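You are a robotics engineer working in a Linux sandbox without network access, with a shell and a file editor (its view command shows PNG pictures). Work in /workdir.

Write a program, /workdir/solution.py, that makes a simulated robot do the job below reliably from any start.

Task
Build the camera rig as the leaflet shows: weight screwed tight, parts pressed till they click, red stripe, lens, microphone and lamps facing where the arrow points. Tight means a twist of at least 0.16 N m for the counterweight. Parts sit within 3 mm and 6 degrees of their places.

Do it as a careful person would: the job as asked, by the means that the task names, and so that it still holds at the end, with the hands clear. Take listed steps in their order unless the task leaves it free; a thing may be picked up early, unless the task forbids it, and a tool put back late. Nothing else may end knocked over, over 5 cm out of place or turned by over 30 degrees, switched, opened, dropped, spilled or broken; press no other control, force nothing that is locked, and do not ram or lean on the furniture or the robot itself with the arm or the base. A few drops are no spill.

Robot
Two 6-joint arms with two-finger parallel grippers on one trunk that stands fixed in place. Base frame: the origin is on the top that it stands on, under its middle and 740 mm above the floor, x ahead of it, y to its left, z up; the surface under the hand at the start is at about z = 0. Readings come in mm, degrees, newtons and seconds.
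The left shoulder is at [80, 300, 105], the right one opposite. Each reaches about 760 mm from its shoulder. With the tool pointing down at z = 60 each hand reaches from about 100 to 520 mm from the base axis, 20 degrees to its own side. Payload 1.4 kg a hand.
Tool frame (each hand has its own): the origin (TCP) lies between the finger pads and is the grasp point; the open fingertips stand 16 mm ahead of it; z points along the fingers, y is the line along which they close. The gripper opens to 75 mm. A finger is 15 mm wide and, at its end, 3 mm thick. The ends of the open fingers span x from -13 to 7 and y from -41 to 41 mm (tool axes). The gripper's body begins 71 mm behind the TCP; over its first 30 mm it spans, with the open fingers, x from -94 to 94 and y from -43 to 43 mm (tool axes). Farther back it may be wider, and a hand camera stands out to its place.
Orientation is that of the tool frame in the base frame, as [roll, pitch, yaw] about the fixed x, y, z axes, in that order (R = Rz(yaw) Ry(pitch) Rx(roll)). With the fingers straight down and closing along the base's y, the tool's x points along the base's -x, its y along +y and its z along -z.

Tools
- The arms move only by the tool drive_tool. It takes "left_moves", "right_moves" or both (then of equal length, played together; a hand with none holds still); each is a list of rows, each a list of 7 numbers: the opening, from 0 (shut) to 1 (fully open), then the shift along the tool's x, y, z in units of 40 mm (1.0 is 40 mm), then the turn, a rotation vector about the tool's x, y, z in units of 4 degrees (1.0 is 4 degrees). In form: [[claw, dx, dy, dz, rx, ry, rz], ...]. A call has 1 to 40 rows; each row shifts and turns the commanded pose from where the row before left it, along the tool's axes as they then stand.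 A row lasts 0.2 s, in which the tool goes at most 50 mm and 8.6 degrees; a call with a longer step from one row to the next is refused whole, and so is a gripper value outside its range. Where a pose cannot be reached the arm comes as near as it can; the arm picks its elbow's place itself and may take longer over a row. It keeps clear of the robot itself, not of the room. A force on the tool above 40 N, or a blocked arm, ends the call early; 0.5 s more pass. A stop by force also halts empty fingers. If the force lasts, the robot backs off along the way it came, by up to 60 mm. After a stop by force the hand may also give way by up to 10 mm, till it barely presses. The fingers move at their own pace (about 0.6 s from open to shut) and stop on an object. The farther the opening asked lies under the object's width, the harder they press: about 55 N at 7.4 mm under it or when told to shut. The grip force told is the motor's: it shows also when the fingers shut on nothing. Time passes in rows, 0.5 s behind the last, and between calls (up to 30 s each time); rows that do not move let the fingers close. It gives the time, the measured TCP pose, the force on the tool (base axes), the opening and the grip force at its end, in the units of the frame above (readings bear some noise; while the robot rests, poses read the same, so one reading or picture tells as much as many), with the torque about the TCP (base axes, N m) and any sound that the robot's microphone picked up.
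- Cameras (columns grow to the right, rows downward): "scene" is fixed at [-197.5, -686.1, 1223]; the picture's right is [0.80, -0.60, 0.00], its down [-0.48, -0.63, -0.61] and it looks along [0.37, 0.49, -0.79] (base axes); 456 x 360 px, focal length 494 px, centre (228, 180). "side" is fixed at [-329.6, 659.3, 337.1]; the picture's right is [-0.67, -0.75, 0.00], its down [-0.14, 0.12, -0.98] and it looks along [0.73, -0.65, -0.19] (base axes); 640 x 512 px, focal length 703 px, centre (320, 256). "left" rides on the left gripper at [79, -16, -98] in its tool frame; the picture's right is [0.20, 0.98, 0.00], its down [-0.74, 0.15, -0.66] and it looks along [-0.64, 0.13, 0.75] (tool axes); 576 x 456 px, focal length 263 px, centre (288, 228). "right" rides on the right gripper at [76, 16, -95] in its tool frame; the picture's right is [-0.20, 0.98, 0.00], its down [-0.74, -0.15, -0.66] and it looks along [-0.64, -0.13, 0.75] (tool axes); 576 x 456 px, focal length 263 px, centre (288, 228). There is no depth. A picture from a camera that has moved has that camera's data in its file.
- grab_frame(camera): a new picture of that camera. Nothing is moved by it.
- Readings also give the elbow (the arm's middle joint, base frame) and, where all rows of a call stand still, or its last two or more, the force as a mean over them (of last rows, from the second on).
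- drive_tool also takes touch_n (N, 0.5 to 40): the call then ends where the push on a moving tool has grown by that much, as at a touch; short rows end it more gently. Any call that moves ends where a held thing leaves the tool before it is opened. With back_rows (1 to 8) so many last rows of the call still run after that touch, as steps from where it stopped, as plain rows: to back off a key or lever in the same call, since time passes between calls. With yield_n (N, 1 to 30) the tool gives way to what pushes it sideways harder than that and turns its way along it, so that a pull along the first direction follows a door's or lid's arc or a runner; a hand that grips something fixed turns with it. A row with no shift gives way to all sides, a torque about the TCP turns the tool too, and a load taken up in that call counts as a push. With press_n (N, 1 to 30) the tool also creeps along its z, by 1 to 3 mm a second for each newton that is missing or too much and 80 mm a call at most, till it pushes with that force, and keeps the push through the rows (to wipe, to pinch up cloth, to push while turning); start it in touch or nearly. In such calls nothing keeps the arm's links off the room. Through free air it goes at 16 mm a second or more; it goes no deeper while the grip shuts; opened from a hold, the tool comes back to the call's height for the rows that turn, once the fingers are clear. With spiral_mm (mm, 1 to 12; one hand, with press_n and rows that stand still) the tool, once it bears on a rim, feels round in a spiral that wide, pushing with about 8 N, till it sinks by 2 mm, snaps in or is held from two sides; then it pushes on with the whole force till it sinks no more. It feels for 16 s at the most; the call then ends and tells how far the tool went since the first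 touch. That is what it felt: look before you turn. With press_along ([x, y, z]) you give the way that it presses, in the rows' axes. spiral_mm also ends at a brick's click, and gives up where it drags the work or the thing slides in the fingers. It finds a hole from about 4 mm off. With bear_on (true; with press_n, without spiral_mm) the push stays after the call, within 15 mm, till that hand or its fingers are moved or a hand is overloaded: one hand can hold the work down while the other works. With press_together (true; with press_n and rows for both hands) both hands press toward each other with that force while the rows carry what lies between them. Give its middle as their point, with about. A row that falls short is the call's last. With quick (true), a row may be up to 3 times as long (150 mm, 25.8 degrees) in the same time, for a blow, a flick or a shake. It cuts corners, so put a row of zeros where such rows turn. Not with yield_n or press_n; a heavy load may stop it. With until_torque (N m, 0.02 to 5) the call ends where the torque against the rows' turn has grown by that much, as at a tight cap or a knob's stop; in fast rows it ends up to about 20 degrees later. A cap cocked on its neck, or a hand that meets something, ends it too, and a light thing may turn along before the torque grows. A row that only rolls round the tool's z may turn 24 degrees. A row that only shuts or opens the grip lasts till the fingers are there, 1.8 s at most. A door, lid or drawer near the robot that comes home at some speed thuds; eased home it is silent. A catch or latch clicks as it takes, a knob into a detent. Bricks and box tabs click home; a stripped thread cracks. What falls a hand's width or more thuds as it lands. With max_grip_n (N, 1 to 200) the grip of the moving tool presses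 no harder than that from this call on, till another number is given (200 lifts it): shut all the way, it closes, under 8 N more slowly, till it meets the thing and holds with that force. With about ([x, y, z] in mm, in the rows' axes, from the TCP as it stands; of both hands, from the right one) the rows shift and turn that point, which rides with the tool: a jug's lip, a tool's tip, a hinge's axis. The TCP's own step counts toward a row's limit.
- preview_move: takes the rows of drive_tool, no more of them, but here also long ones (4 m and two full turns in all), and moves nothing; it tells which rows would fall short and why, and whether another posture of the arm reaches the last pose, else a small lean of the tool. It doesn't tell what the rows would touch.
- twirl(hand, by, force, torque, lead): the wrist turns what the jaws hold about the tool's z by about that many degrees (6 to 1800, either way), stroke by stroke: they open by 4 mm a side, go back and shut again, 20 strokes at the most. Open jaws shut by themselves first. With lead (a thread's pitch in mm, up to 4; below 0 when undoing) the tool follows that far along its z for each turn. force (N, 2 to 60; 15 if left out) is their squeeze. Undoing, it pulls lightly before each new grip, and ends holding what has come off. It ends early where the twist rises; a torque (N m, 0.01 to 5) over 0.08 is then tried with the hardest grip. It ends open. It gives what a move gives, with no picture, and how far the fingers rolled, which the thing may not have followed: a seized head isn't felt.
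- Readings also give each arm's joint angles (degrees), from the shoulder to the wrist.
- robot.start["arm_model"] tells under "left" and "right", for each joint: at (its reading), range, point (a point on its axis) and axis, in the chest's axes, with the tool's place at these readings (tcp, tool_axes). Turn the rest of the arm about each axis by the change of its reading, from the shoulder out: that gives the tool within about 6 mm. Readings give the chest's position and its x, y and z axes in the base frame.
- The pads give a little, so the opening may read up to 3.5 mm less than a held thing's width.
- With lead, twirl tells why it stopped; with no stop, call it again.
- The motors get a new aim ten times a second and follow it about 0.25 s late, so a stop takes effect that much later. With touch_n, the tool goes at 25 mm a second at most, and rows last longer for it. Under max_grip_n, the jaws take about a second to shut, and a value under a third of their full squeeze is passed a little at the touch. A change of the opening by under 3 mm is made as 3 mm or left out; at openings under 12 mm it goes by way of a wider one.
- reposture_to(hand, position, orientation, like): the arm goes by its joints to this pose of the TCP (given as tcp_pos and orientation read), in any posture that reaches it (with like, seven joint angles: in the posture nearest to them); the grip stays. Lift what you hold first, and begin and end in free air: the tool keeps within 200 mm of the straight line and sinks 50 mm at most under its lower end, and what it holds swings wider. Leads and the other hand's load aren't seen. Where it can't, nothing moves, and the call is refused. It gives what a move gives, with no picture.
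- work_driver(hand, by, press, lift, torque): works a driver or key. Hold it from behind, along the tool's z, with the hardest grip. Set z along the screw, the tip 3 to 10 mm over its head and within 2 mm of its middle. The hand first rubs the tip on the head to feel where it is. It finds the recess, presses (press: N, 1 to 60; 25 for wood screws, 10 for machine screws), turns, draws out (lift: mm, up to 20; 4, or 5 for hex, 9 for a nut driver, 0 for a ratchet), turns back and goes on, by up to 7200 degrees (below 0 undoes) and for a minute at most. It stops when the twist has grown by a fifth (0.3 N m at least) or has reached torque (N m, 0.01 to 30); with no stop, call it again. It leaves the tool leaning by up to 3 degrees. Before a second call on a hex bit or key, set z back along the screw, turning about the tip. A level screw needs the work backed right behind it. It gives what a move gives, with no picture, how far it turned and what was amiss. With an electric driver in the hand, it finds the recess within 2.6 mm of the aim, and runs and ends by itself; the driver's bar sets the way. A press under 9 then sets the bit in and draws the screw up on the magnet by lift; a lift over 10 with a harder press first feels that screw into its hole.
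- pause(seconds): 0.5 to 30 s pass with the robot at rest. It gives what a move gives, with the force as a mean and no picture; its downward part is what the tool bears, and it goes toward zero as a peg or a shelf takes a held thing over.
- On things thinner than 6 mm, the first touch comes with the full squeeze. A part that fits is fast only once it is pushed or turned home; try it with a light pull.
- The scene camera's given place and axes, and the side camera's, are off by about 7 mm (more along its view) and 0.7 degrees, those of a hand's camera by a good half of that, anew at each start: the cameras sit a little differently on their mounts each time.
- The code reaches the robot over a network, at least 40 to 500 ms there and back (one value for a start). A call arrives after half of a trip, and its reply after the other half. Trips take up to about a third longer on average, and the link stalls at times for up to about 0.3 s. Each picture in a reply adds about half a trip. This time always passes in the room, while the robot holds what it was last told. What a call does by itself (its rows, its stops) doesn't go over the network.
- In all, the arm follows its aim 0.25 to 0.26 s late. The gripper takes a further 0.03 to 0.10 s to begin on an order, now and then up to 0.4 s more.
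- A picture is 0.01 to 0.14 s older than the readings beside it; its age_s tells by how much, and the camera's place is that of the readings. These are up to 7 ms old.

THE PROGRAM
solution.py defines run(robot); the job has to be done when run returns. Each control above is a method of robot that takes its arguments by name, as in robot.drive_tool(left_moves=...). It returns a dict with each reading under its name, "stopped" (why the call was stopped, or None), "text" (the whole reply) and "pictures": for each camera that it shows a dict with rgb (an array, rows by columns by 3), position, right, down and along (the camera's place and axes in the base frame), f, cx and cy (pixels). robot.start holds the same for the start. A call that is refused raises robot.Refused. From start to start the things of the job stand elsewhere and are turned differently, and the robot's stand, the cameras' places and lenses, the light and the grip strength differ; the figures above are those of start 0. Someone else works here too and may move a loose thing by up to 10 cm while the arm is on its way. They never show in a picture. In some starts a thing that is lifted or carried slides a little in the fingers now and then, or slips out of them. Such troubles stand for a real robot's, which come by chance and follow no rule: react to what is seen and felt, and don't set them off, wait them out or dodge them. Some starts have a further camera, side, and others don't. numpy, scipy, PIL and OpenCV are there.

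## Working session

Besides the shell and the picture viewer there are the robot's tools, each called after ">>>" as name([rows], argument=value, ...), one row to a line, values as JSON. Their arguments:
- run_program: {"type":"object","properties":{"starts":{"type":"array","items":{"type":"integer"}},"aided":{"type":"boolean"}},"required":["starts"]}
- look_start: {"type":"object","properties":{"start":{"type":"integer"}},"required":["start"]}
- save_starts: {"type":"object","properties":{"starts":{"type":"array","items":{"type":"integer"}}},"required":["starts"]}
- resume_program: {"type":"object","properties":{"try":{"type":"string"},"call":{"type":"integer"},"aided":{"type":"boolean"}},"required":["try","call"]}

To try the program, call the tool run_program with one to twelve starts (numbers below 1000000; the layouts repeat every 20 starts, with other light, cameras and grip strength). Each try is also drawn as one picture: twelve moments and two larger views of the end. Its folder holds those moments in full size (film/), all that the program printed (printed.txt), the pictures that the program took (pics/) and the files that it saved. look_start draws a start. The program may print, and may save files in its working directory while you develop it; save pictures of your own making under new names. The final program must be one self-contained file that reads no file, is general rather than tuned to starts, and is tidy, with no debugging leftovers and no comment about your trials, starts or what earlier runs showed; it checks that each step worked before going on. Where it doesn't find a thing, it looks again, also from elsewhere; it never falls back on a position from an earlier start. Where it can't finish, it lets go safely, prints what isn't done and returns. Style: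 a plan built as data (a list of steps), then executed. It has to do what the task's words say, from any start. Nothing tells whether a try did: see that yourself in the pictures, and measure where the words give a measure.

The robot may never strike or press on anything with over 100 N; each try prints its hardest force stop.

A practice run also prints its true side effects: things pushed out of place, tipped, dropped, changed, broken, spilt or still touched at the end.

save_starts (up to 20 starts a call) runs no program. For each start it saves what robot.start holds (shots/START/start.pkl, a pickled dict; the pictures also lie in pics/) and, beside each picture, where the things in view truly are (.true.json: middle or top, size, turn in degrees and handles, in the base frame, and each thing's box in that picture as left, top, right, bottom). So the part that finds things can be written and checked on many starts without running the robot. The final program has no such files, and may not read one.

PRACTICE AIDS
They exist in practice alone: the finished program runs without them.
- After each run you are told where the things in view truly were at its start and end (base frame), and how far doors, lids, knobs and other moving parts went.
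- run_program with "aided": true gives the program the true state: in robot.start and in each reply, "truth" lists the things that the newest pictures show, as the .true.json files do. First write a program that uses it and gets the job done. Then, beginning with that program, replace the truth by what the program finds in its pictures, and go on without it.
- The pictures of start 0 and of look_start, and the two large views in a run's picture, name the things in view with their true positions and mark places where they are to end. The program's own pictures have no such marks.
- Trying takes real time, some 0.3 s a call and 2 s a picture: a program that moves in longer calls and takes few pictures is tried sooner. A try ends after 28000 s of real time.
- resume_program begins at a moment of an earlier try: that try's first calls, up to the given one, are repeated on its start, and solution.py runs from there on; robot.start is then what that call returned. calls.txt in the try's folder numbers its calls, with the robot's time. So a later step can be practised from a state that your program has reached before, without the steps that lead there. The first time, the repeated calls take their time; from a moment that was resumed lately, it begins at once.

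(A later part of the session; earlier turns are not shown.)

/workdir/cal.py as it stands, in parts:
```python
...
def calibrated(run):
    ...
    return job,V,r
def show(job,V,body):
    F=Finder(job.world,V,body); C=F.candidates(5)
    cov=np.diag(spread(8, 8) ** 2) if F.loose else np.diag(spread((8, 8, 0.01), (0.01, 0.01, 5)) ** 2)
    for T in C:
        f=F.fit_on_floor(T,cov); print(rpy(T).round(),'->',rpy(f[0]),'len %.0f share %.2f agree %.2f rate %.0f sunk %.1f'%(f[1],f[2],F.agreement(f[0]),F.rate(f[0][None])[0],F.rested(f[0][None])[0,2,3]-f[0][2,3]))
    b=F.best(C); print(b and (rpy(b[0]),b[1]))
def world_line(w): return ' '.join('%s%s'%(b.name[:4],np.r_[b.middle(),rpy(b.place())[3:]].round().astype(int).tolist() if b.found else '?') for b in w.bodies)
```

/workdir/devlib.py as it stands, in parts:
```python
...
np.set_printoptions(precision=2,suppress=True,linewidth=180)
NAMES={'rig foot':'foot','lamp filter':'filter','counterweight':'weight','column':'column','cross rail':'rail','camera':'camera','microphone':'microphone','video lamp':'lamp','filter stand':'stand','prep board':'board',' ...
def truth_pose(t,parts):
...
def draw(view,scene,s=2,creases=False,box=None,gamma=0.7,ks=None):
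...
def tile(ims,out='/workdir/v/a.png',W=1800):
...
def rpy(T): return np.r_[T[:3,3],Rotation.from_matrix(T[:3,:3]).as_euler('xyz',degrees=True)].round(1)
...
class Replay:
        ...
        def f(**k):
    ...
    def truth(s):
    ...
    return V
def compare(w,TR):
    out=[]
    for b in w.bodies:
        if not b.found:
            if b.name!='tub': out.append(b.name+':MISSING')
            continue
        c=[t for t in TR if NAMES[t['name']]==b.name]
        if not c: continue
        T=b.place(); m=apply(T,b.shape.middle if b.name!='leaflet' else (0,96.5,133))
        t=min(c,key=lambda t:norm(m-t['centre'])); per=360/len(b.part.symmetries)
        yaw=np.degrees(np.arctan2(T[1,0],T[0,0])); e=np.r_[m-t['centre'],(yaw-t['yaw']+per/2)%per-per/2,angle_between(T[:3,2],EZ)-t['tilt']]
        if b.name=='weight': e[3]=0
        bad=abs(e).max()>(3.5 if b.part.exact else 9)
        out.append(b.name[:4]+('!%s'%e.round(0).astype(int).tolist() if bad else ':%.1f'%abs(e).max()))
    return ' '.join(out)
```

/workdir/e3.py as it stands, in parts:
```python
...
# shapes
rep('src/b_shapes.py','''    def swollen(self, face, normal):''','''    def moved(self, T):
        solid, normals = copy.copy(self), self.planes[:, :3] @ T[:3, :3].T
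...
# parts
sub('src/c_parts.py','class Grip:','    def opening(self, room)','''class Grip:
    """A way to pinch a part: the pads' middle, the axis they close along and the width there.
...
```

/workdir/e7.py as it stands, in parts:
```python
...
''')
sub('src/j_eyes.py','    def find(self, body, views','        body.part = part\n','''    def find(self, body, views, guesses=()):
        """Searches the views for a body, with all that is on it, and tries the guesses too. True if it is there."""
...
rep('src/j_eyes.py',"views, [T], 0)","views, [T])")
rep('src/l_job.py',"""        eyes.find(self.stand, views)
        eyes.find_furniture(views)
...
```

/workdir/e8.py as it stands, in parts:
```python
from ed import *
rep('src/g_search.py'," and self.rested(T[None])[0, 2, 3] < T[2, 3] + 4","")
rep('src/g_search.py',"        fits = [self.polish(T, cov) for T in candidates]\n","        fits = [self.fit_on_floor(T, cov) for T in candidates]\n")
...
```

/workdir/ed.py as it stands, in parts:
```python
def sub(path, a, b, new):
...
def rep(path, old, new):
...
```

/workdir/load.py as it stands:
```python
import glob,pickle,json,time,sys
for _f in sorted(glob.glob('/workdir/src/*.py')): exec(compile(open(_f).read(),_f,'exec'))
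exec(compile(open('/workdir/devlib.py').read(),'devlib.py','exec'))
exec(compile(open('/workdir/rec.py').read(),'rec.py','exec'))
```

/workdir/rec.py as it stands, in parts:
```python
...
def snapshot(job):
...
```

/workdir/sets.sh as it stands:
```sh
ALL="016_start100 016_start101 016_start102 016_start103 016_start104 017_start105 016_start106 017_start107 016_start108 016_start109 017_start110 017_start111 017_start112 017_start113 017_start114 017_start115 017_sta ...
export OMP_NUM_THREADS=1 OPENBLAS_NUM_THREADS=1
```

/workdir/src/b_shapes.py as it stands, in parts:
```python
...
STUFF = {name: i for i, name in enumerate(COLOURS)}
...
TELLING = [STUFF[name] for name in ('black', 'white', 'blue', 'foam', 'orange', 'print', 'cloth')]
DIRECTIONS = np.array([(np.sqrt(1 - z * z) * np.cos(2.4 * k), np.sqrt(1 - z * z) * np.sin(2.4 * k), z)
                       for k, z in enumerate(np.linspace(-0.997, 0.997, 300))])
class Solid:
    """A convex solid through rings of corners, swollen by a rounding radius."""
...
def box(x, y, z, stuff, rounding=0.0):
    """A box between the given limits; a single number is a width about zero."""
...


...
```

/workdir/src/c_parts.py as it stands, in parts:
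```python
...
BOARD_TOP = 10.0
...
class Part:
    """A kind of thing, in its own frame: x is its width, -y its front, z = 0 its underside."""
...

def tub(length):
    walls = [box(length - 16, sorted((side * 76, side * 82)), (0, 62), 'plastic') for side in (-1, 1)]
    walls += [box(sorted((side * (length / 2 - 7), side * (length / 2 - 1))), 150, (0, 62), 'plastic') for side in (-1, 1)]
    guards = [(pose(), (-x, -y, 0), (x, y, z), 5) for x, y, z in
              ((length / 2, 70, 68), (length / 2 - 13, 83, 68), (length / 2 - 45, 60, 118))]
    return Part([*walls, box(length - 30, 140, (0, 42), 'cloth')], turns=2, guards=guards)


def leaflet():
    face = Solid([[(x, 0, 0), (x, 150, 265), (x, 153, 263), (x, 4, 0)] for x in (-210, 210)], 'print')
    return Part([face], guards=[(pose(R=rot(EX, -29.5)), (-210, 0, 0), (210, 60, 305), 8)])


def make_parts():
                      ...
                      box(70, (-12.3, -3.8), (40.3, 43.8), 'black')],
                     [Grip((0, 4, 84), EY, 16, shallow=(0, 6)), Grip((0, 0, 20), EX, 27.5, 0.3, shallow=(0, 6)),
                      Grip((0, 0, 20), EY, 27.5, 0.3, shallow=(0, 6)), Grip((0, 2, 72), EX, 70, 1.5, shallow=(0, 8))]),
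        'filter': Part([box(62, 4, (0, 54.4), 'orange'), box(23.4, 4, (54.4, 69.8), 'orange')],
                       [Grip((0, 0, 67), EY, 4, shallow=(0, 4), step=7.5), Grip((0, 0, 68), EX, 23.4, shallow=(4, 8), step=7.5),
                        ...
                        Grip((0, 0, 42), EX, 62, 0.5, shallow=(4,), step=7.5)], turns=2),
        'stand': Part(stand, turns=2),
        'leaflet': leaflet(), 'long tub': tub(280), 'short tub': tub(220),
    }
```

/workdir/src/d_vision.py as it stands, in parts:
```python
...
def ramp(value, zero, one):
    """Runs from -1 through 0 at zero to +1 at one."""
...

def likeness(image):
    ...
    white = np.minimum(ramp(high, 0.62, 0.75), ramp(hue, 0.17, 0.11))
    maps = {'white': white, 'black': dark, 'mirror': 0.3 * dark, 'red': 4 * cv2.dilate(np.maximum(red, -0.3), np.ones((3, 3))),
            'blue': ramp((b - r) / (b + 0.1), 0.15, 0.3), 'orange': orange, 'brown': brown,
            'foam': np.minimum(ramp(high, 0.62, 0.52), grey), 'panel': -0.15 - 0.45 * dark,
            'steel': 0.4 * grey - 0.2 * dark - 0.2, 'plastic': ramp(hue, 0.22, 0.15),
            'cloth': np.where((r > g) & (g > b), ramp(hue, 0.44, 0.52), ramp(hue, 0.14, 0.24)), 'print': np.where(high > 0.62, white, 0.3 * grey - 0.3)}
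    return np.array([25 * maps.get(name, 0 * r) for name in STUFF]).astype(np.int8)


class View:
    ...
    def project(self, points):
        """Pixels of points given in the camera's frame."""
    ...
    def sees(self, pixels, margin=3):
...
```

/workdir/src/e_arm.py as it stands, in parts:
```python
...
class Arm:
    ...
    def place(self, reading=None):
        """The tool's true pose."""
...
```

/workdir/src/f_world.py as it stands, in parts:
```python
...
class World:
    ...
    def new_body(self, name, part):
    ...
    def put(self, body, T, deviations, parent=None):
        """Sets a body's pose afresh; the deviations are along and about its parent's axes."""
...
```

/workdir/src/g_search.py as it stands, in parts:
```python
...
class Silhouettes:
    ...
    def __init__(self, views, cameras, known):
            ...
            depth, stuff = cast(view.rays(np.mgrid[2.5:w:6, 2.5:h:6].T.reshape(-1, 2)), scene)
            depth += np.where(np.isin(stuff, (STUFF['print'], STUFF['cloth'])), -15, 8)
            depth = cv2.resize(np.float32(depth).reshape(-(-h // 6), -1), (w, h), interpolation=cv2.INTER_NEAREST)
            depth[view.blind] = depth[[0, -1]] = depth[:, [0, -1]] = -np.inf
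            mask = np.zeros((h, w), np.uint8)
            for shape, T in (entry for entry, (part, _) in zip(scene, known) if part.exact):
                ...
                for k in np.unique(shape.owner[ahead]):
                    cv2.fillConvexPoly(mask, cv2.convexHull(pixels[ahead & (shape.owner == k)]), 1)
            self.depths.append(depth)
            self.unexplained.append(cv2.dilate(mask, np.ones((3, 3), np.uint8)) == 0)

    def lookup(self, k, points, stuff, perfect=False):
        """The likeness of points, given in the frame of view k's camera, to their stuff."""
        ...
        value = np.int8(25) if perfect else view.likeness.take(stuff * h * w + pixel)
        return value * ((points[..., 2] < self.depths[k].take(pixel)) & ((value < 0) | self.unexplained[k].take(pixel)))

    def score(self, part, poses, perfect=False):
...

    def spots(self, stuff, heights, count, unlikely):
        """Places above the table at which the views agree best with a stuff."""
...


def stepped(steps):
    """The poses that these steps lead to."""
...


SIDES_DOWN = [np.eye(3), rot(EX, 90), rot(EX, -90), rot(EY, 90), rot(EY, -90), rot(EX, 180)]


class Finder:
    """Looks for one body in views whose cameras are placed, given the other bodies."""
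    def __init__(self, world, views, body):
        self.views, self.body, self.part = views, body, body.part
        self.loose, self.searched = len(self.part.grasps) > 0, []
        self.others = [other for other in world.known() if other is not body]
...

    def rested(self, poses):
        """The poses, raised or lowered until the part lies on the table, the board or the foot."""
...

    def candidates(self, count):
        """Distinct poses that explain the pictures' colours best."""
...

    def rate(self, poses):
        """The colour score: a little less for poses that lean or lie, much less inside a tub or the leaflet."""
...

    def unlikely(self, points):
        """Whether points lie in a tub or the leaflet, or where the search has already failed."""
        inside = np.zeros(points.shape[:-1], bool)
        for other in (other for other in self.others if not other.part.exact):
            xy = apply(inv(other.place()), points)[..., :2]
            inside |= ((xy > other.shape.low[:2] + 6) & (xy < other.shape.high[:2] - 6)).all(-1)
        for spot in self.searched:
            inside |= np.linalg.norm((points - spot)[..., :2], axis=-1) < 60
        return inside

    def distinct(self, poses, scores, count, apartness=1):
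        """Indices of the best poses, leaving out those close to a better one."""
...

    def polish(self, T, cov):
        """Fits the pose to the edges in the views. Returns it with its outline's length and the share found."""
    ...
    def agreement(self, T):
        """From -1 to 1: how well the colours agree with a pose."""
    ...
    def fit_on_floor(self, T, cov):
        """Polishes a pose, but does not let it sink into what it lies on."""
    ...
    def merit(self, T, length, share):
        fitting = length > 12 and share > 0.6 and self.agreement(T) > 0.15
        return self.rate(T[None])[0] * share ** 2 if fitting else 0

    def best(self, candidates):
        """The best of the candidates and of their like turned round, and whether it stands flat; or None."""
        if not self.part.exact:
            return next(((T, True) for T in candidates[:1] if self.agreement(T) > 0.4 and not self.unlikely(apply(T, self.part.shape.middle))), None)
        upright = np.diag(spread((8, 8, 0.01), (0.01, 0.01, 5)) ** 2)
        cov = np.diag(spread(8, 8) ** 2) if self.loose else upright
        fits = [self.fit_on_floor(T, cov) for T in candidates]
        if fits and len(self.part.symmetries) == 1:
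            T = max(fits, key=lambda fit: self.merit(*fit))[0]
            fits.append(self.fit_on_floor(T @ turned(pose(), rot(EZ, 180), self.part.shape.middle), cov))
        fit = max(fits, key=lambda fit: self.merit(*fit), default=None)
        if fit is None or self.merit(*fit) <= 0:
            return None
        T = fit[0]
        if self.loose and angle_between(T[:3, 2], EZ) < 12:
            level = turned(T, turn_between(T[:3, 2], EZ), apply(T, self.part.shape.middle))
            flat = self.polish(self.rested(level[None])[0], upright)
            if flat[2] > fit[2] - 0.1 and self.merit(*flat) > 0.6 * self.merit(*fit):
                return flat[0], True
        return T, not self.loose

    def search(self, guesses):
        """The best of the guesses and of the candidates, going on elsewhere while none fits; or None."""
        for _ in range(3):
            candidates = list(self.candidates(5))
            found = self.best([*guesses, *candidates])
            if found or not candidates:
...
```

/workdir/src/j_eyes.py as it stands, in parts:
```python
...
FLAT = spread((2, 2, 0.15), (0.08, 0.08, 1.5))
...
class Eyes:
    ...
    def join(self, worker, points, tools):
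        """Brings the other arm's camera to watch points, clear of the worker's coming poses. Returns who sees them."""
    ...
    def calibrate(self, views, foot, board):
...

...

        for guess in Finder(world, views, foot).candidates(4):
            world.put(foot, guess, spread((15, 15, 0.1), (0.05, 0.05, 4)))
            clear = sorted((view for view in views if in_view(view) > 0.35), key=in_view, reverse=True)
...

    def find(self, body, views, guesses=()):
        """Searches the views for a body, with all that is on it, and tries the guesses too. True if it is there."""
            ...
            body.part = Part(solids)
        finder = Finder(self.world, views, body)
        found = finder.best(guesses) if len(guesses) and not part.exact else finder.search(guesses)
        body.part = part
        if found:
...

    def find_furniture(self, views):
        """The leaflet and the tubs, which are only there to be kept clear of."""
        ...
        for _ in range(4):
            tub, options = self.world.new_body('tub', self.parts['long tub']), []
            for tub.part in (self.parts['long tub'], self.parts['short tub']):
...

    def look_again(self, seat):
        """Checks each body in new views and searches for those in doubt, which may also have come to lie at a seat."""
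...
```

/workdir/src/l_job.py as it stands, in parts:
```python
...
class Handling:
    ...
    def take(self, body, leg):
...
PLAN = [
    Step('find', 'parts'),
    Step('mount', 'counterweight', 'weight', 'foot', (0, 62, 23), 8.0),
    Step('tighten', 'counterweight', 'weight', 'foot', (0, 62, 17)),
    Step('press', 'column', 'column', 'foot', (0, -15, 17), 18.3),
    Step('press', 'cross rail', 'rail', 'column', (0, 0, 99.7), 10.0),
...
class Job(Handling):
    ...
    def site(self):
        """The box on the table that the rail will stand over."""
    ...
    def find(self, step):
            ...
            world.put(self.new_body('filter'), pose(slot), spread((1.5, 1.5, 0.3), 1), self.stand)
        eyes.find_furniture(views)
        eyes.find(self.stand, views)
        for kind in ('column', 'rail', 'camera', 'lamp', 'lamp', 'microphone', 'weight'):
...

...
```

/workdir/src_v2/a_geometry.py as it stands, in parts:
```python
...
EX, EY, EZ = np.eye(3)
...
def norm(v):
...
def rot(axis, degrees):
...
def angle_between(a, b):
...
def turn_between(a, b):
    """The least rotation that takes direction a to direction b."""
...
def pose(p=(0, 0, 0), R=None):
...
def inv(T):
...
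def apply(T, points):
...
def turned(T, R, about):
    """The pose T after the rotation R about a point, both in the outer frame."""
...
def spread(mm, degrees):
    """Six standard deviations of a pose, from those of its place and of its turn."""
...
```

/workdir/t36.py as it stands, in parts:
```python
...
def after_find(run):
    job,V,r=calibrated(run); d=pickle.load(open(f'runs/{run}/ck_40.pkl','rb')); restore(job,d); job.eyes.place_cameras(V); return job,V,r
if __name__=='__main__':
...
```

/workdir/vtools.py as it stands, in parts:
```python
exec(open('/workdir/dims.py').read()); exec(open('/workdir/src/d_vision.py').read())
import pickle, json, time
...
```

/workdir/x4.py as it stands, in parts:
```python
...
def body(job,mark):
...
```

View /workdir/v/a.png

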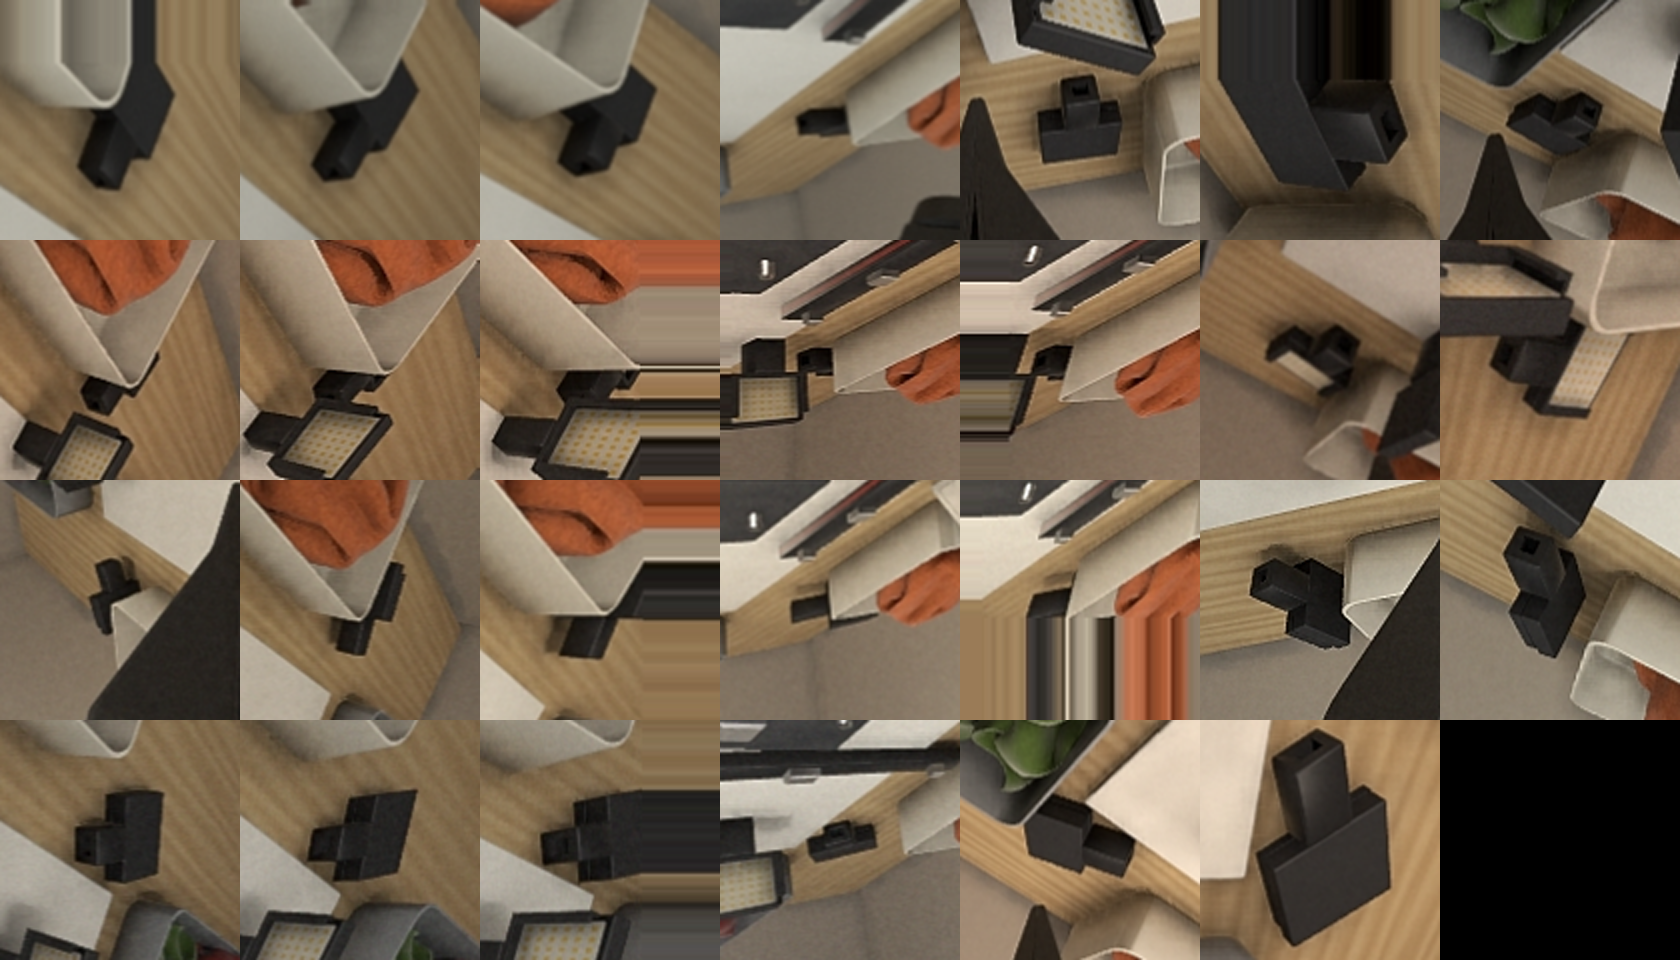

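```bash
cd /workdir; . ./sets.sh; cp -r src src_v3; python - <<'E'
from ed import *
g='src/g_search.py'
rep('src/b_shapes.py',"DIRECTIONS = ","FAMILY = np.array([{'orange': 1, 'brown': 1, 'blue': 2}.get(name, 0) for name in STUFF])\nDIRECTIONS = ")
rep(g,"mask = np.zeros((h, w), np.uint8)","masks = np.zeros((FAMILY.max() + 1, h, w), np.uint8)")
rep(g,"cv2.fillConvexPoly(mask, cv2.convexHull(pixels[ahead & (shape.owner == k)]), 1)","cv2.fillConvexPoly(masks[FAMILY[shape.stuff[k]]], cv2.convexHull(pixels[ahead & (shape.owner == k)]), 1)")
rep(g,"self.unexplained.append(cv2.dilate(mask, np.ones((3, 3), np.uint8)) == 0)","self.unexplained.append(np.array([cv2.dilate(mask, np.ones((3, 3), np.uint8)) == 0 for mask in masks]))")
rep(g,"""        return value * ((points[..., 2] < self.depths[k].take(pixel)) & ((value < 0) | self.unexplained[k].take(pixel)))
""","""        telling = (value < 0) | self.unexplained[k].take(FAMILY[stuff] * h * w + pixel)
        return value * (telling & (points[..., 2] < self.depths[k].take(pixel)))
""")
sub(g,"    def spots(","def stepped",'''    def spots(self, stuff, heights, size, unlikely):
        """Places above the table at which the views agree with a stuff, the best first."""
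        grid = np.mgrid[110:690:6, -720:720:6].astype(np.float32).transpose(1, 2, 0)
        votes = np.full(grid.shape[:2], -np.inf)
        for height in heights:
            points = np.concatenate([grid, np.full_like(grid[..., :1], height)], -1)
            layer = sum(np.maximum(self.lookup(k, apply(inv(camera), points), stuff), -9.0)
                        for k, camera in enumerate(self.cameras))
            votes = np.maximum(votes, layer)
        far = np.hypot(grid[..., 0] - 60, 1.3 * np.maximum(np.abs(grid[..., 1]) - 300, 0)) > 640
        votes[far | unlikely(points)] = -10
        votes = ndimage.gaussian_filter(np.maximum(votes, -10), 1.3)
        while votes.max() > 3:
            spot = grid[np.unravel_index(votes.argmax(), votes.shape)]
            votes[np.linalg.norm(grid - spot, axis=2) < size] = 0
            yield spot


''')
sub(g,"    def candidates(","    def rate(",'''    def seeds(self, place, scatter, copies):
        """Poses of the part on each of its sides and at many headings, with its middle about a place."""
        sides = np.repeat(SIDES_DOWN[:6 if self.loose else 1], 18 * copies, 0)
        steps = self.chance.normal(size=(len(sides), 6)) * spread(scatter, 0)
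        steps[:, :2] += place[:2]
        steps[:, 5] = np.arange(len(sides)) * np.radians(20 / copies)
        poses = stepped(steps)
        poses[:, :3, :3] = poses[:, :3, :3] @ sides
        return self.rested(poses @ pose(-self.part.shape.middle))

    def evolve(self, poses, scales, parents, brood):
        """Betters the poses by random steps of these scales, from ever fewer parents. Returns them with their scores."""
        shape, chance, scores = self.part.shape, self.chance, self.rate(poses)
        for scale, keep in zip(scales, np.geomspace(*parents, len(scales)).round()):
            chosen = self.distinct(poses, scores, keep)
            poses, scores = poses[chosen], scores[chosen]
            children = np.repeat(poses, brood // keep, 0)
            steps = scale * chance.normal(size=(len(children), 6)) * chance.uniform(0.3, 1.2, (len(children), 1))
            steps *= spread(5 + 0.12 * (shape.high - shape.low), (18, 18, min(18, 1000 / shape.radius)))
            steps[:, 3:5] *= self.loose * (chance.random((len(children), 1)) < 0.4)
            steps[:, 3:] *= chance.random((len(children), 1)) < 0.7
            children = children @ pose(shape.middle)
            children[:, :3, 3] += (children[:, :3, :3] @ steps[:, :3, None])[:, :, 0]
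            children[:, :3, :3] = stepped(steps)[:, :3, :3] @ children[:, :3, :3]
            children = self.rested(children @ pose(-shape.middle))
            poses, scores = np.r_[poses, children], np.r_[scores, self.rate(children)]
        return poses, scores

    def sites(self):
        """Places at which the colours speak for the part, the best first, each with its rough score."""
        shape, found = self.part.shape, []
        size = np.clip(0.5 * shape.radius, 22, 60)
        heights = np.linspace(6, BOARD_TOP + 0.8 * shape.high[2], 4)
        for spot in itertools.islice(self.silhouettes.spots(self.part.skin.main, heights, size, self.unlikely), 32):
            poses, scores = self.evolve(self.seeds(spot, 4, 1), (1, 0.8, 0.6, 0.4), (5, 2), 40)
            found.append((scores.max(), poses[scores.argmax()]))
        places = []
        for score, T in sorted(found, key=lambda site: -site[0]):
            middle = apply(T, shape.middle)
            if score > 0 and all(norm((middle - place)[:2]) > size for place in places):
                places.append(middle)
                yield score, T

    def candidates(self, T, count):
        """The distinct poses about the place of T that explain the colours best."""
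        seeds = np.r_[[T], self.seeds(apply(T, self.part.shape.middle), 5, 4)]
        poses, scores = self.evolve(seeds, np.geomspace(1, 0.12, 11), (24, 2 * count), 240 if self.loose else 100)
        return poses[self.distinct(poses, scores, count, 2)]

''')
sub(g,"    def unlikely(","    def distinct(",'''    def unlikely(self, points):
        """Whether points lie in a tub or the leaflet."""
        inside = np.zeros(points.shape[:-1], bool)
        for other in (other for other in self.others if not other.part.exact):
            xy = apply(inv(other.place()), points)[..., :2]
            inside |= ((xy > other.shape.low[:2]) & (xy < other.shape.high[:2])).all(-1)
        return inside

''')
rep(g,"self.loose, self.searched = len(self.part.grasps) > 0, []","self.loose, self.chance = len(self.part.grasps) > 0, np.random.default_rng(0)")
sub(g,"    def best(",None,'''    def best(self, candidates):
        """The merit and the fit of the best of the candidates and of its like turned round."""
        cov = np.diag(spread(8, 8) ** 2) if self.loose else UPRIGHT
        fits = [self.fit_on_floor(T, cov) for T in candidates]
        if len(self.part.symmetries) == 1 and self.part.exact:
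            T = max(fits, key=lambda fit: self.merit(*fit))[0]
            fits.append(self.fit_on_floor(T @ turned(pose(), rot(EZ, 180), self.part.shape.middle), cov))
        return max(((self.merit(*fit), fit) for fit in fits), key=lambda option: option[0])

    def search(self, guesses):
        """The best pose of the guesses and at the sites, and whether it stands flat; or None."""
        merit, fit = self.best(guesses) if len(guesses) else (0, None)
        for rough, T in itertools.islice(self.sites(), 8):
            if merit > 1.3 * rough or (merit > 0.6 * rough and fit[2] > 0.88):
                break
            merit, fit = max((merit, fit), self.best(self.candidates(T, 4)), key=lambda option: option[0])
        if merit <= 0:
            return None
        T = fit[0]
        if self.loose and angle_between(T[:3, 2], EZ) < 12:
            level = turned(T, turn_between(T[:3, 2], EZ), apply(T, self.part.shape.middle))
            flat = self.polish(self.rested(level[None])[0], UPRIGHT)
            if flat[2] > fit[2] - 0.1 and self.merit(*flat) > 0.6 * merit:
                return flat[0], True
        return T, not self.loose
''')
rep(g,"rot(EX, 180)]\n","rot(EX, 180)]\nUPRIGHT = np.diag(spread((8, 8, 0.01), (0.01, 0.01, 5)) ** 2)\n")
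E
cat > t39.py <<'E'
"""tub fits"""
from cal import *
cv2.setNumThreads(1)
for run in sys.argv[1:]:
    job,V,r=calibrated(run); w=job.world; print(run)
    for kind in ('leaflet','long tub'):
        b=w.new_body(kind,job.parts[kind]); F=Finder(w,V,b); t=time.time()
        for rough,T in itertools.islice(F.sites(),2 if kind=='leaflet' else 5):
            T=F.candidates(T,1)[0]; f=F.polish(T,UPRIGHT); f=F.polish(f[0],UPRIGHT)
            tr=min([t for t in r.truth() if 'tub' in t['name'] or 'leaf' in t['name']],key=lambda t:norm(apply(T,b.shape.middle)-t['centre'])); c=np.r_[tr['centre'][:2],0]-(96.5*EX if 'leaf' in tr['name'] else 0)
            e=lambda T:np.r_[(T[:3,3]-c)[:2],(rpy(T)[5]-tr['yaw']+90)%180-90].round().astype(int)
            print('  ',kind,tr['name'][:7],'rough %.0f rate %.0f agree %.2f'%(rough,F.rate(T[None])[0],F.agreement(T)),e(T),'->',e(f[0]),'len %.0f share %.2f'%f[1:],'%.1fs'%(time.time()-t))
            if kind=='leaflet': w.put(b,f[0],FLAT); break
E
python t39.py 016_start101 016_start103 016_start106
```

```text
016_start101
   leaflet camera  rough 229199 rate 239707 agree 0.57 [-2  1 -2] -> [8 4 0] len 936 share 0.85 2.1s
   long tub napkin  rough 96079 rate 99173 agree 0.57 [-2 -5 10] -> [1 0 3] len 945 share 0.27 1.3s
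   long tub towel t rough 94624 rate 101993 agree 0.69 [ 4 30  3] -> [11 47  3] len 822 share 0.41 1.5s
   long tub laundry rough 72056 rate 73528 agree 0.60 [15 22 -5] -> [18 16  0] len 702 share 0.48 1.8s
   long tub laundry rough 54216 rate 74588 agree 0.61 [16 25 -8] -> [18 17  0] len 703 share 0.48 2.1s
   long tub towel t rough 48259 rate 101587 agree 0.68 [ 4 32  3] -> [11 47  3] len 819 share 0.41 2.4s
016_start103
   leaflet camera  rough 188138 rate 223502 agree 0.54 [-13 -11   3] -> [ 4 -2  0] len 878 share 0.80 2.2s
   long tub towel t rough 121792 rate 124779 agree 0.60 [  1 -19   1] -> [  5 -22   1] len 874 share 0.34 2.0s
   long tub napkin  rough 79990 rate 81599 agree 0.65 [ 2 -5  2] -> [  9 -20   1] len 766 share 0.31 2.4s
   long tub laundry rough 68525 rate 71081 agree 0.61 [ 11 -39  -3] -> [ 17 -43   1] len 755 share 0.37 2.8s
   long tub towel t rough 49809 rate 119286 agree 0.55 [ 0 -7 13] -> [5 4 9] len 929 share 0.32 3.1s
016_start106
   leaflet camera  rough 200453 rate 219569 agree 0.53 [-5  1 -1] -> [ 3 -1 -1] len 934 share 0.78 1.9s
   long tub napkin  rough 125467 rate 133320 agree 0.65 [1 3 0] -> [-5  4  0] len 972 share 0.26 2.2s
   long tub towel t rough 83566 rate 84760 agree 0.67 [-4 29  6] -> [ 7 44  0] len 811 share 0.42 2.6s
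   long tub laundry rough 75798 rate 79948 agree 0.56 [  3 -26  -1] -> [ 19 -23   1] len 767 share 0.41 3.0s
   long tub towel t rough 36251 rate 86264 agree 0.70 [-2 29  1] -> [ 9 32  0] len 843 share 0.39 3.4s
   long tub towel t rough 22634 rate 74276 agree 0.63 [  5  34 -11] -> [10 37 -5] len 837 share 0.48 3.9s
```

```bash
cd /workdir; . ./sets.sh; cat > t40.py <<'E'
from cal import *
ims=[]
for run in sys.argv[1:]:
    job,V,r=calibrated(run); w=job.world
    for t in r.truth():
        if 'tub' in t['name']:
            part=job.parts.get(t['name'].split()[0]+' tub') or job.parts['long tub' if t['size'][0]>250 else 'short tub']
            T=pose(np.r_[t['centre'][:2],0],rot(EZ,t['yaw']))
            vs=sorted(V,key=lambda v:-v.sees(v.project(apply(inv(v.T)@T,part.skin.points))).mean()**2/norm(v.T[:3,3]-T[:3,3]))[:2]
            for v in vs:
                a=draw(v,[(part.shape,inv(v.T)@T)],1.6,gamma=1)[::-1,::-1]; px=v.project(apply(inv(v.T)@T,part.shape.middle))*1.6
                ims.append(cv2.getRectSubPix(np.ascontiguousarray(a),(420,330),tuple(map(float,px)))[::-1,::-1])
tile(ims,W=1700)
E
python t40.py 016_start103 016_start106
```

```text
(no output)
```

View /workdir/v/a.png

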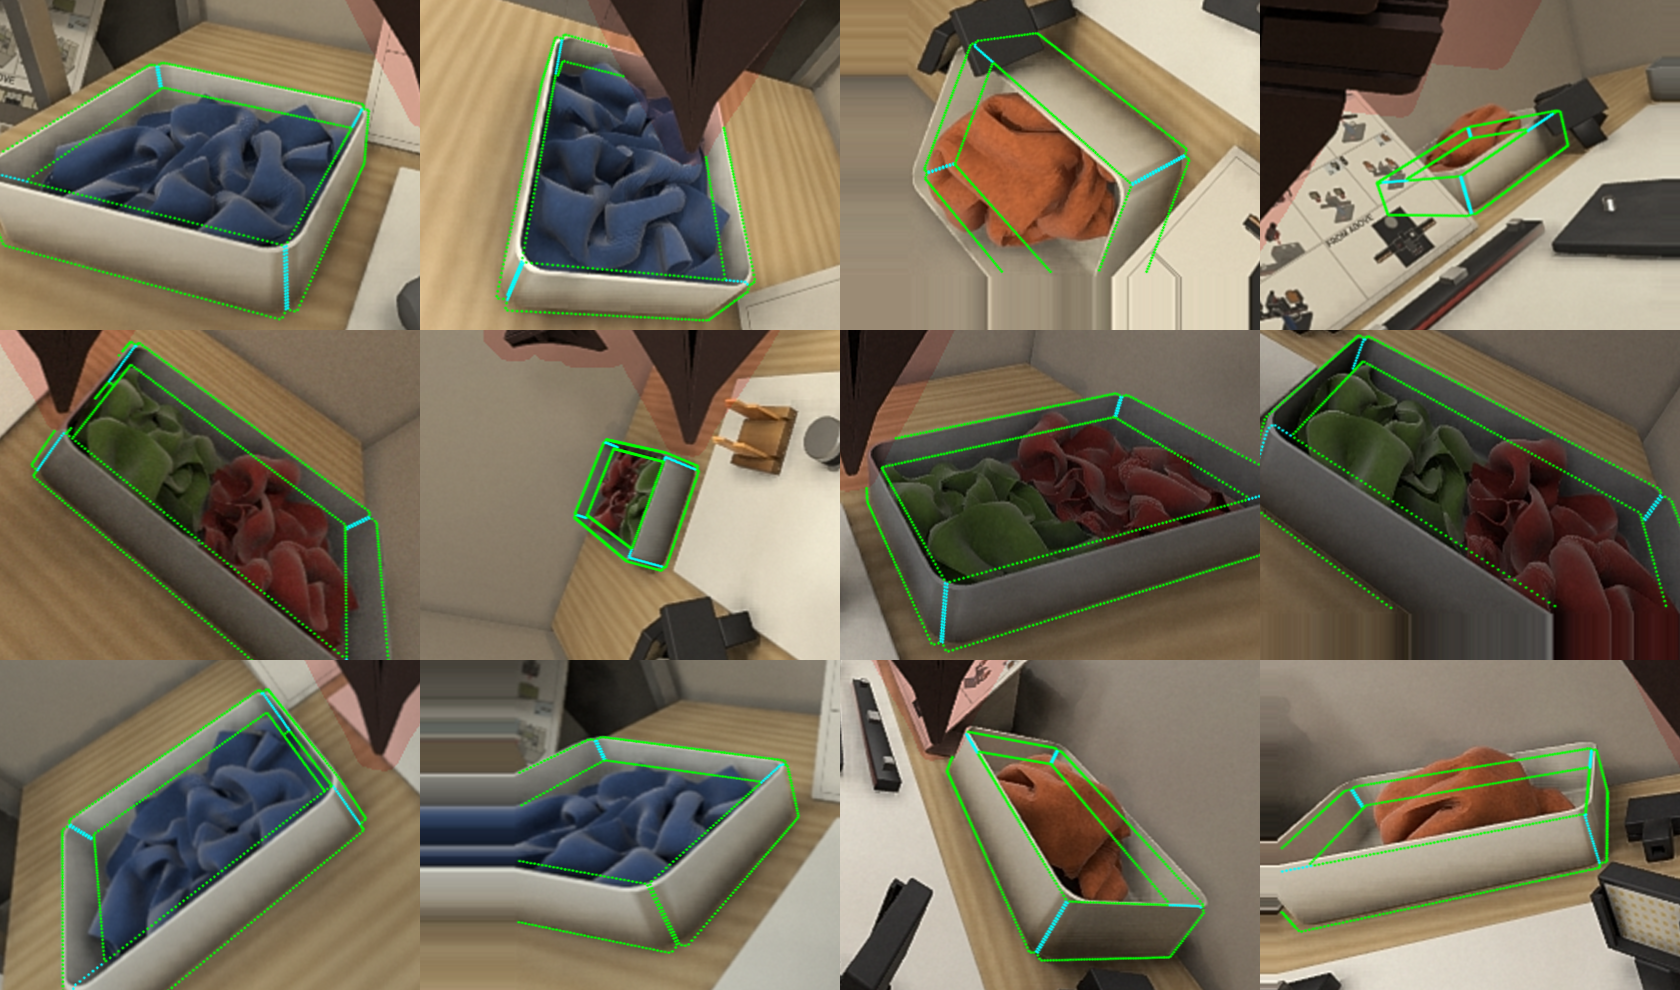

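```bash
cd /workdir; . ./sets.sh; python - <<'E'
from ed import *
sub('src/c_parts.py',"def tub(length):","def leaflet():",'''def tub(length, height, cloth):
    """A tub with a heap of cloth in it, which has a colour but no edges to go by."""
    bends = [(np.sign(np.cos(t)), np.sign(np.sin(t)), t) for t in np.radians(np.arange(12) * 30 + 15)]
    rings = [[(sx * (length / 2 - 20) + r * np.cos(t), sy * 63 + r * np.sin(t), z) for sx, sy, t in bends]
             for r, z in ((16, 0), (20.7, height))]
    heap = box(120, 100, (height - 2, height + 1), cloth)
    heap.edges = heap.edges[:0]
    guards = [(pose(), (-x, -y, 0), (x, y, z), 4) for x, y, z in
              ((length / 2 - 1, 70, height), (length / 2 - 13, 82, height), (length / 2 - 45, 60, 2 * height - 22))]
    return Part([Solid(rings, 'plastic'), heap], turns=2, guards=guards)


''')
rep('src/c_parts.py',"""'leaflet': leaflet(), 'long tub': tub(280), 'short tub': tub(220),""","""'leaflet': leaflet(),
        'laundry tub': tub(280, 70, 'orange'), 'towel tub': tub(220, 60, 'blue'), 'napkin tub': tub(280, 60, 'cloth'),""")
rep('src/d_vision.py',"""    maps = {'white'""","""    cloth = np.where((r > g) & (g > b), ramp(hue, 0.44, 0.52), ramp(hue, 0.14, 0.24))
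    maps = {'white'""")
sub('src/d_vision.py',"'plastic': ramp(hue, 0.22, 0.15),","    return np.array([25","""'plastic': np.maximum(0.4 * ramp(hue, 0.22, 0.15), 0.4 * cloth),
            'cloth': cloth, 'print': np.where(high > 0.62, white, 0.3 * grey - 0.3)}
""")
rep('src/d_vision.py',"np.maximum(0.4 * ramp(hue, 0.22, 0.15), 0.4 * cloth)","np.maximum(ramp(hue, 0.22, 0.15), cloth)")
rep('src/g_search.py',"depth += np.where(np.isin(stuff, (STUFF['print'], STUFF['cloth'])), -15, 8)","depth += np.where(stuff == STUFF['print'], -15, 8)")
E
sed -i "s/for kind in ('leaflet','long tub')/for kind in ('leaflet','laundry tub','towel tub','napkin tub')/; s/2 if kind=='leaflet' else 5/2/; s/if kind=='leaflet': w.put/w.put/" t39.py; python t39.py 016_start101 016_start103 016_start106 017_start118
```

```text
016_start101
   leaflet camera  rough 229199 rate 239707 agree 0.57 [-2  1 -2] -> [8 4 0] len 936 share 0.85 2.3s
   laundry tub laundry rough 111840 rate 113642 agree 0.81 [ 6 -2 -1] -> [ 5 -2  0] len 663 share 0.74 1.0s
   towel tub towel t rough 106926 rate 111293 agree 0.90 [ 2 -1  2] -> [2 1 0] len 636 share 0.68 1.0s
   napkin tub napkin  rough 120031 rate 122131 agree 0.69 [5 0 2] -> [ 5 -6  0] len 821 share 0.42 0.8s
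016_start103
   leaflet camera  rough 188138 rate 223502 agree 0.54 [-13 -11   3] -> [ 4 -2  0] len 878 share 0.80 2.0s
   laundry tub laundry rough 106546 rate 109270 agree 0.86 [  5 -28  -4] -> [  8 -13   0] len 614 share 0.48 1.1s
   towel tub towel t rough 151400 rate 153092 agree 0.93 [0 1 1] -> [0 0 0] len 757 share 0.78 1.2s
   napkin tub napkin  rough 86045 rate 88918 agree 0.71 [-2 -1 -4] -> [  7 -14   0] len 677 share 0.43 0.8s
016_start106
   leaflet camera  rough 200453 rate 219569 agree 0.53 [-5  1 -1] -> [ 3 -1 -1] len 934 share 0.78 2.4s
   laundry tub laundry rough 119506 rate 120168 agree 0.83 [ 8 -6  2] -> [7 0 0] len 658 share 0.68 1.2s
   towel tub towel t rough 94440 rate 96583 agree 0.91 [-1  0  2] -> [ 3 11  0] len 648 share 0.74 1.1s
   napkin tub napkin  rough 147209 rate 154457 agree 0.78 [ 2 -4  4] -> [5 0 0] len 870 share 0.37 1.1s
017_start118
   leaflet camera  rough 187841 rate 203190 agree 0.62 [ -2 -18   1] -> [ 3 -7  0] len 868 share 0.95 2.5s
   laundry tub laundry rough 103040 rate 104627 agree 0.85 [-6 -8 -2] -> [  0 -11  -1] len 562 share 0.76 1.2s
   towel tub towel t rough 199057 rate 200296 agree 0.94 [-2 -6  1] -> [ 0 -5  0] len 793 share 0.81 1.3s
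   napkin tub napkin  rough 45374 rate 47492 agree 0.72 [-17 -11 -11] -> [ -1 -31   2] len 436 share 0.48 0.5s
```

```bash
cd /workdir; . ./sets.sh; python - <<'E'
from ed import *
rep('src/d_vision.py',"np.maximum(ramp(hue, 0.22, 0.15), cloth)","np.maximum(np.minimum(ramp(hue, 0.22, 0.15), ramp(high, 0.22, 0.3)), cloth)")
g='src/g_search.py'
rep(g,"""        fitting = length > 12 and share > 0.6 and self.agreement(T) > 0.15
""","""        least_share, least_agreement = (0.6, 0.15) if self.part.exact else (0.2, 0.4)
        fitting = length > 12 and share > least_share and self.agreement(T) > least_agreement
""")
rep(g,"(merit > 0.6 * rough and fit[2] > 0.88):","(merit > 0 and not self.part.exact) or (merit > 0.6 * rough and fit[2] > 0.88):")
e='src/j_eyes.py'
rep(e,"""        for guess in Finder(world, views, foot).candidates(4):
""","""        finder = Finder(world, views, foot)
        for guess in (T for _, site in itertools.islice(finder.sites(), 3) for T in finder.candidates(site, 2)):
""")
rep(e,"""        finder = Finder(self.world, views, body)
        found = finder.best(guesses) if len(guesses) and not part.exact else finder.search(guesses)
""","""        found = Finder(self.world, views, body).search(guesses)
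""")
sub(e,"    def find_furniture(","    def look_again(","")
rep('src/l_job.py',"""        eyes.find_furniture(views)
""","""        for kind in ('leaflet', 'laundry tub', 'towel tub', 'napkin tub'):
            eyes.find(self.new_body(kind), views)
""")
rep('devlib.py',"'napkin tub':'tub','towel tub':'tub','laundry tub':'tub'","'napkin tub':'napkin tub','towel tub':'towel tub','laundry tub':'laundry tub'")
sub('devlib.py',"def compare(w,TR):",None,'''def compare(w,TR,short=False):
    out=[]; f=[t for t in TR if t['name']=='rig foot']; off=(w.bodies[0].middle()-f[0]['centre'])*(1,1,0) if f and w.bodies[0].found else 0
    for b in w.bodies:
        if not b.found:
            out.append(b.name+':MISSING'); continue
        c=[t for t in TR if NAMES[t['name']]==b.name]
        if not c: continue
        T=b.place(); m=apply(T,b.shape.middle if b.name!='leaflet' else (0,96.5,133))-off
        t=min(c,key=lambda t:norm(m-t['centre'])); per=360/len(b.part.symmetries)
        yaw=np.degrees(np.arctan2(T[1,0],T[0,0])); e=np.r_[m-t['centre'],(yaw-t['yaw']+per/2)%per-per/2,angle_between(T[:3,2],EZ)-t['tilt']]
        if b.name=='weight' or t['tilt']>60: e[3]=0
        bad=abs(e).max()>(4 if b.part.exact else 12)
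        if bad or not short: out.append(b.name[:4]+('!%s'%e.round(0).astype(int).tolist() if bad else ':%.1f'%abs(e).max()))
    return ' '.join(out)
''')
sub('cal.py',"def show(","def world_line",'''def show(job,V,body):
    F=Finder(job.world,V,body)
    for rough,T in itertools.islice(F.sites(),5):
        m,f=F.best(F.candidates(T,4)); print('  site',apply(T,body.shape.middle).round(),'rough %.0f'%rough,'->',np.r_[apply(f[0],body.shape.middle),rpy(f[0])[3:]].round(),'len %.0f share %.2f agree %.2f rate %.0f merit %.0f'%(f[1],f[2],F.agreement(f[0]),F.rate(f[0][None])[0],m))
''')
E
cat > t26.py <<'E'
from cal import *
cv2.setNumThreads(1)
for run in sys.argv[1:]:
    job,V,r=calibrated(run); w=job.world; E=job.eyes; t=time.time()
    E.rounds=1; E.look_round=lambda: V; E.calibrate=lambda *a:None; job.find(PLAN[0])
    pickle.dump(snapshot(job),open(f'v/found_{run}.pkl','wb'))
    print(run,'%.0f'%(time.time()-t),compare(w,r.truth(),True),flush=True)
E
sed -i "s#runs/{run}/ck_40.pkl#v/found_{run}.pkl#" t36.py
echo $ALL | timeout 570 xargs -n 3 -P 2 python t26.py
```

```text
016_start100 30 
016_start103 37 napk![7, -15, 1, 2, 0] lamp:MISSING
016_start101 30 
016_start104 36 
016_start102 30 
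017_start105 37 lamp:MISSING
016_start106 29 
016_start109 29 
017_start107 30 
017_start110 30 weig![0, -1, 1, 0, 5]
016_start108 30 towe![2, 17, 1, 1, 0]
017_start111 39 weight:MISSING
017_start112 30 napk![4, -12, 1, -1, 0]
017_start115 28 
017_start113 28 
017_start116 25 
017_start114 24 
017_start118 28 napk![4, -13, 1, 1, 0] lamp![-1, -4, 0, 0, 0] lamp![1, -6, -2, 0, 0]
017_start117 33 
017_start119 25 
007_start3 30 napk![6, -17, 0, 1, 0] lamp![10, -1, -8, -102, 25]
007_start0 27 laun![18, 3, 1, 0, 0]
008_start1 29 
015_start2 30 
015_start1 31 
```

```bash
cd /workdir; . ./sets.sh; python t36.py 016_start103 lamp 017_start105 lamp 017_start111 weight 007_start3 lamp
```

```text
016_start103 lamp
 truth [522.0, -306.0, 54.0] 38.0 19 rate -3123 agree -1.60 -> [ 507.  -307.9    9.9   11.    15.4   38.1] len 155 share 0.83 agree -4.95 rate -2250
 truth [561.0, -383.0, 49.0] 155.0 36 rate -2413 agree -0.22 -> [ 553.4 -390.2    1.5    9.5   -4.8  154.9] len 313 share 0.23 agree -0.11 rate -1234
  site [ 581. -388.   16.] rough 5132 -> [ 575. -388.   37.    7.   60.   30.] len 150 share 0.57 agree 0.59 rate 6411 merit 0
  site [ 84. 228.  51.] rough 3614 -> [ 92. 243.  42. 168.  79.  59.] len 174 share 0.51 agree 0.45 rate 4136 merit 0
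  site [  85. -233.   50.] rough 2477 -> [  80. -230.   54.  169.   12.   97.] len 198 share 0.53 agree 0.40 rate 4469 merit 0
  site [ 425. -520.   16.] rough 1744 -> [ 451. -523.   23.  -96.   13. -113.] len 215 share 0.18 agree 0.17 rate 348 merit 0
  site [671. -54.  50.] rough 1379 -> [700. -17.  50.   4.  16. 109.] len 111 share 0.20 agree 0.31 rate 2093 merit 0
017_start105 lamp
 truth [430.0, -222.0, 58.0] -26.0 0 rate -2883 agree -5.95 -> [ 430.  -223.8   11.    -0.2   -0.3  -25.9] len 386 share 0.94 agree -5.24 rate -2298
 truth [484.0, -319.0, 58.0] -127.0 0 rate 13125 agree 0.50 -> [ 484.5 -320.1   10.7   -0.4    0.1 -127. ] len 573 share 0.97 agree 0.55 rate 14741
  site [ 483. -320.   58.] rough 14033 -> [ 485. -320.   59.   -0.    0. -127.] len 573 share 0.97 agree 0.55 rate 14708 merit 13931
  site [ 88. 240.  37.] rough 3982 -> [ 76. 226.  54. 166. -13.  84.] len 192 share 0.59 agree 0.50 rate 4852 merit 0
  site [ 357. -630.   35.] rough 3083 -> [ 367. -633.   35.  -36.  -86.  124.] len 149 share 0.25 agree 0.20 rate 326 merit 0
  site [ 354. -594.   35.] rough 2600 -> [ 368. -631.   35.  -50.   82.   43.] len 173 share 0.23 agree 0.14 rate 229 merit 0
  site [689.  97.  48.] rough 1980 -> [703.  95.  57.  -5.  -3.  94.] len 99 share 0.50 agree 0.33 rate 2368 merit 0
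017_start111 weight
 truth [196.0, -205.0, 24.0] -164.0 25 rate 1555 agree 0.10 -> [ 196.4 -209.7   10.2    6.4    5.9 -166. ] len 302 share 0.59 agree 0.23 rate 3332
  site [ 197. -208.   24.] rough 4799 -> [ 195. -208.   25.   -6.  -22.   16.] len 308 share 0.55 agree 0.34 rate 4982 merit 0
  site [534.  42.  24.] rough 2711 -> [ 549.   44.   28. -178.  -53.  177.] len 212 share 0.55 agree 0.36 rate 309 merit 0
  site [241. 184.  35.] rough 1593 -> [299. 217.  30.   9.   5. -22.] len 352 share 0.00 agree 0.16 rate 3712 merit 0
  site [577. -66.  26.] rough 346 -> [571. -65.  27.  -4. -79. -69.] len 124 share 0.36 agree -0.03 rate -160 merit 0
  site [ 375. -532.   16.] rough 333 -> [ 373. -528.   18.    4.   -0. -147.] len 154 share 0.42 agree 0.17 rate 247 merit 0
007_start3 lamp
 truth [522.0, -306.0, 54.0] 38.0 19 rate -3553 agree -1.60 -> [ 507.3 -307.6    9.    11.1   15.2   37.7] len 161 share 0.80 agree -5.82 rate -2644
 truth [561.0, -383.0, 49.0] 155.0 36 rate -2116 agree -0.18 -> [ 549.3 -394.7    4.4   17.    -5.   154. ] len 298 share 0.30 agree 0.14 rate 1557
  site [ 573. -381.   48.] rough 5608 -> [ 571. -380.   51.  159.  -15. -112.] len 227 share 0.36 agree 0.46 rate 6393 merit 0
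  site [ 90. 226.  49.] rough 3278 -> [ 81. 231.  52. 170. -10.  85.] len 203 share 0.63 agree 0.45 rate 4931 merit 1968
  site [694. -13.  53.] rough 1841 -> [ 727.   14.   51. -172.   -0.  -78.] len 109 share 0.33 agree 0.34 rate 2258 merit 0
  site [ 455. -522.   21.] rough 1699 -> [ 448. -527.   19.  -94.    8. -106.] len 221 share 0.26 agree 0.20 rate 505 merit 0
  site [ 406. -523.   15.] rough 1512 -> [ 400. -526.   19.  -94.    8. -107.] len 247 share 0.32 agree 0.23 rate 616 merit 0
```

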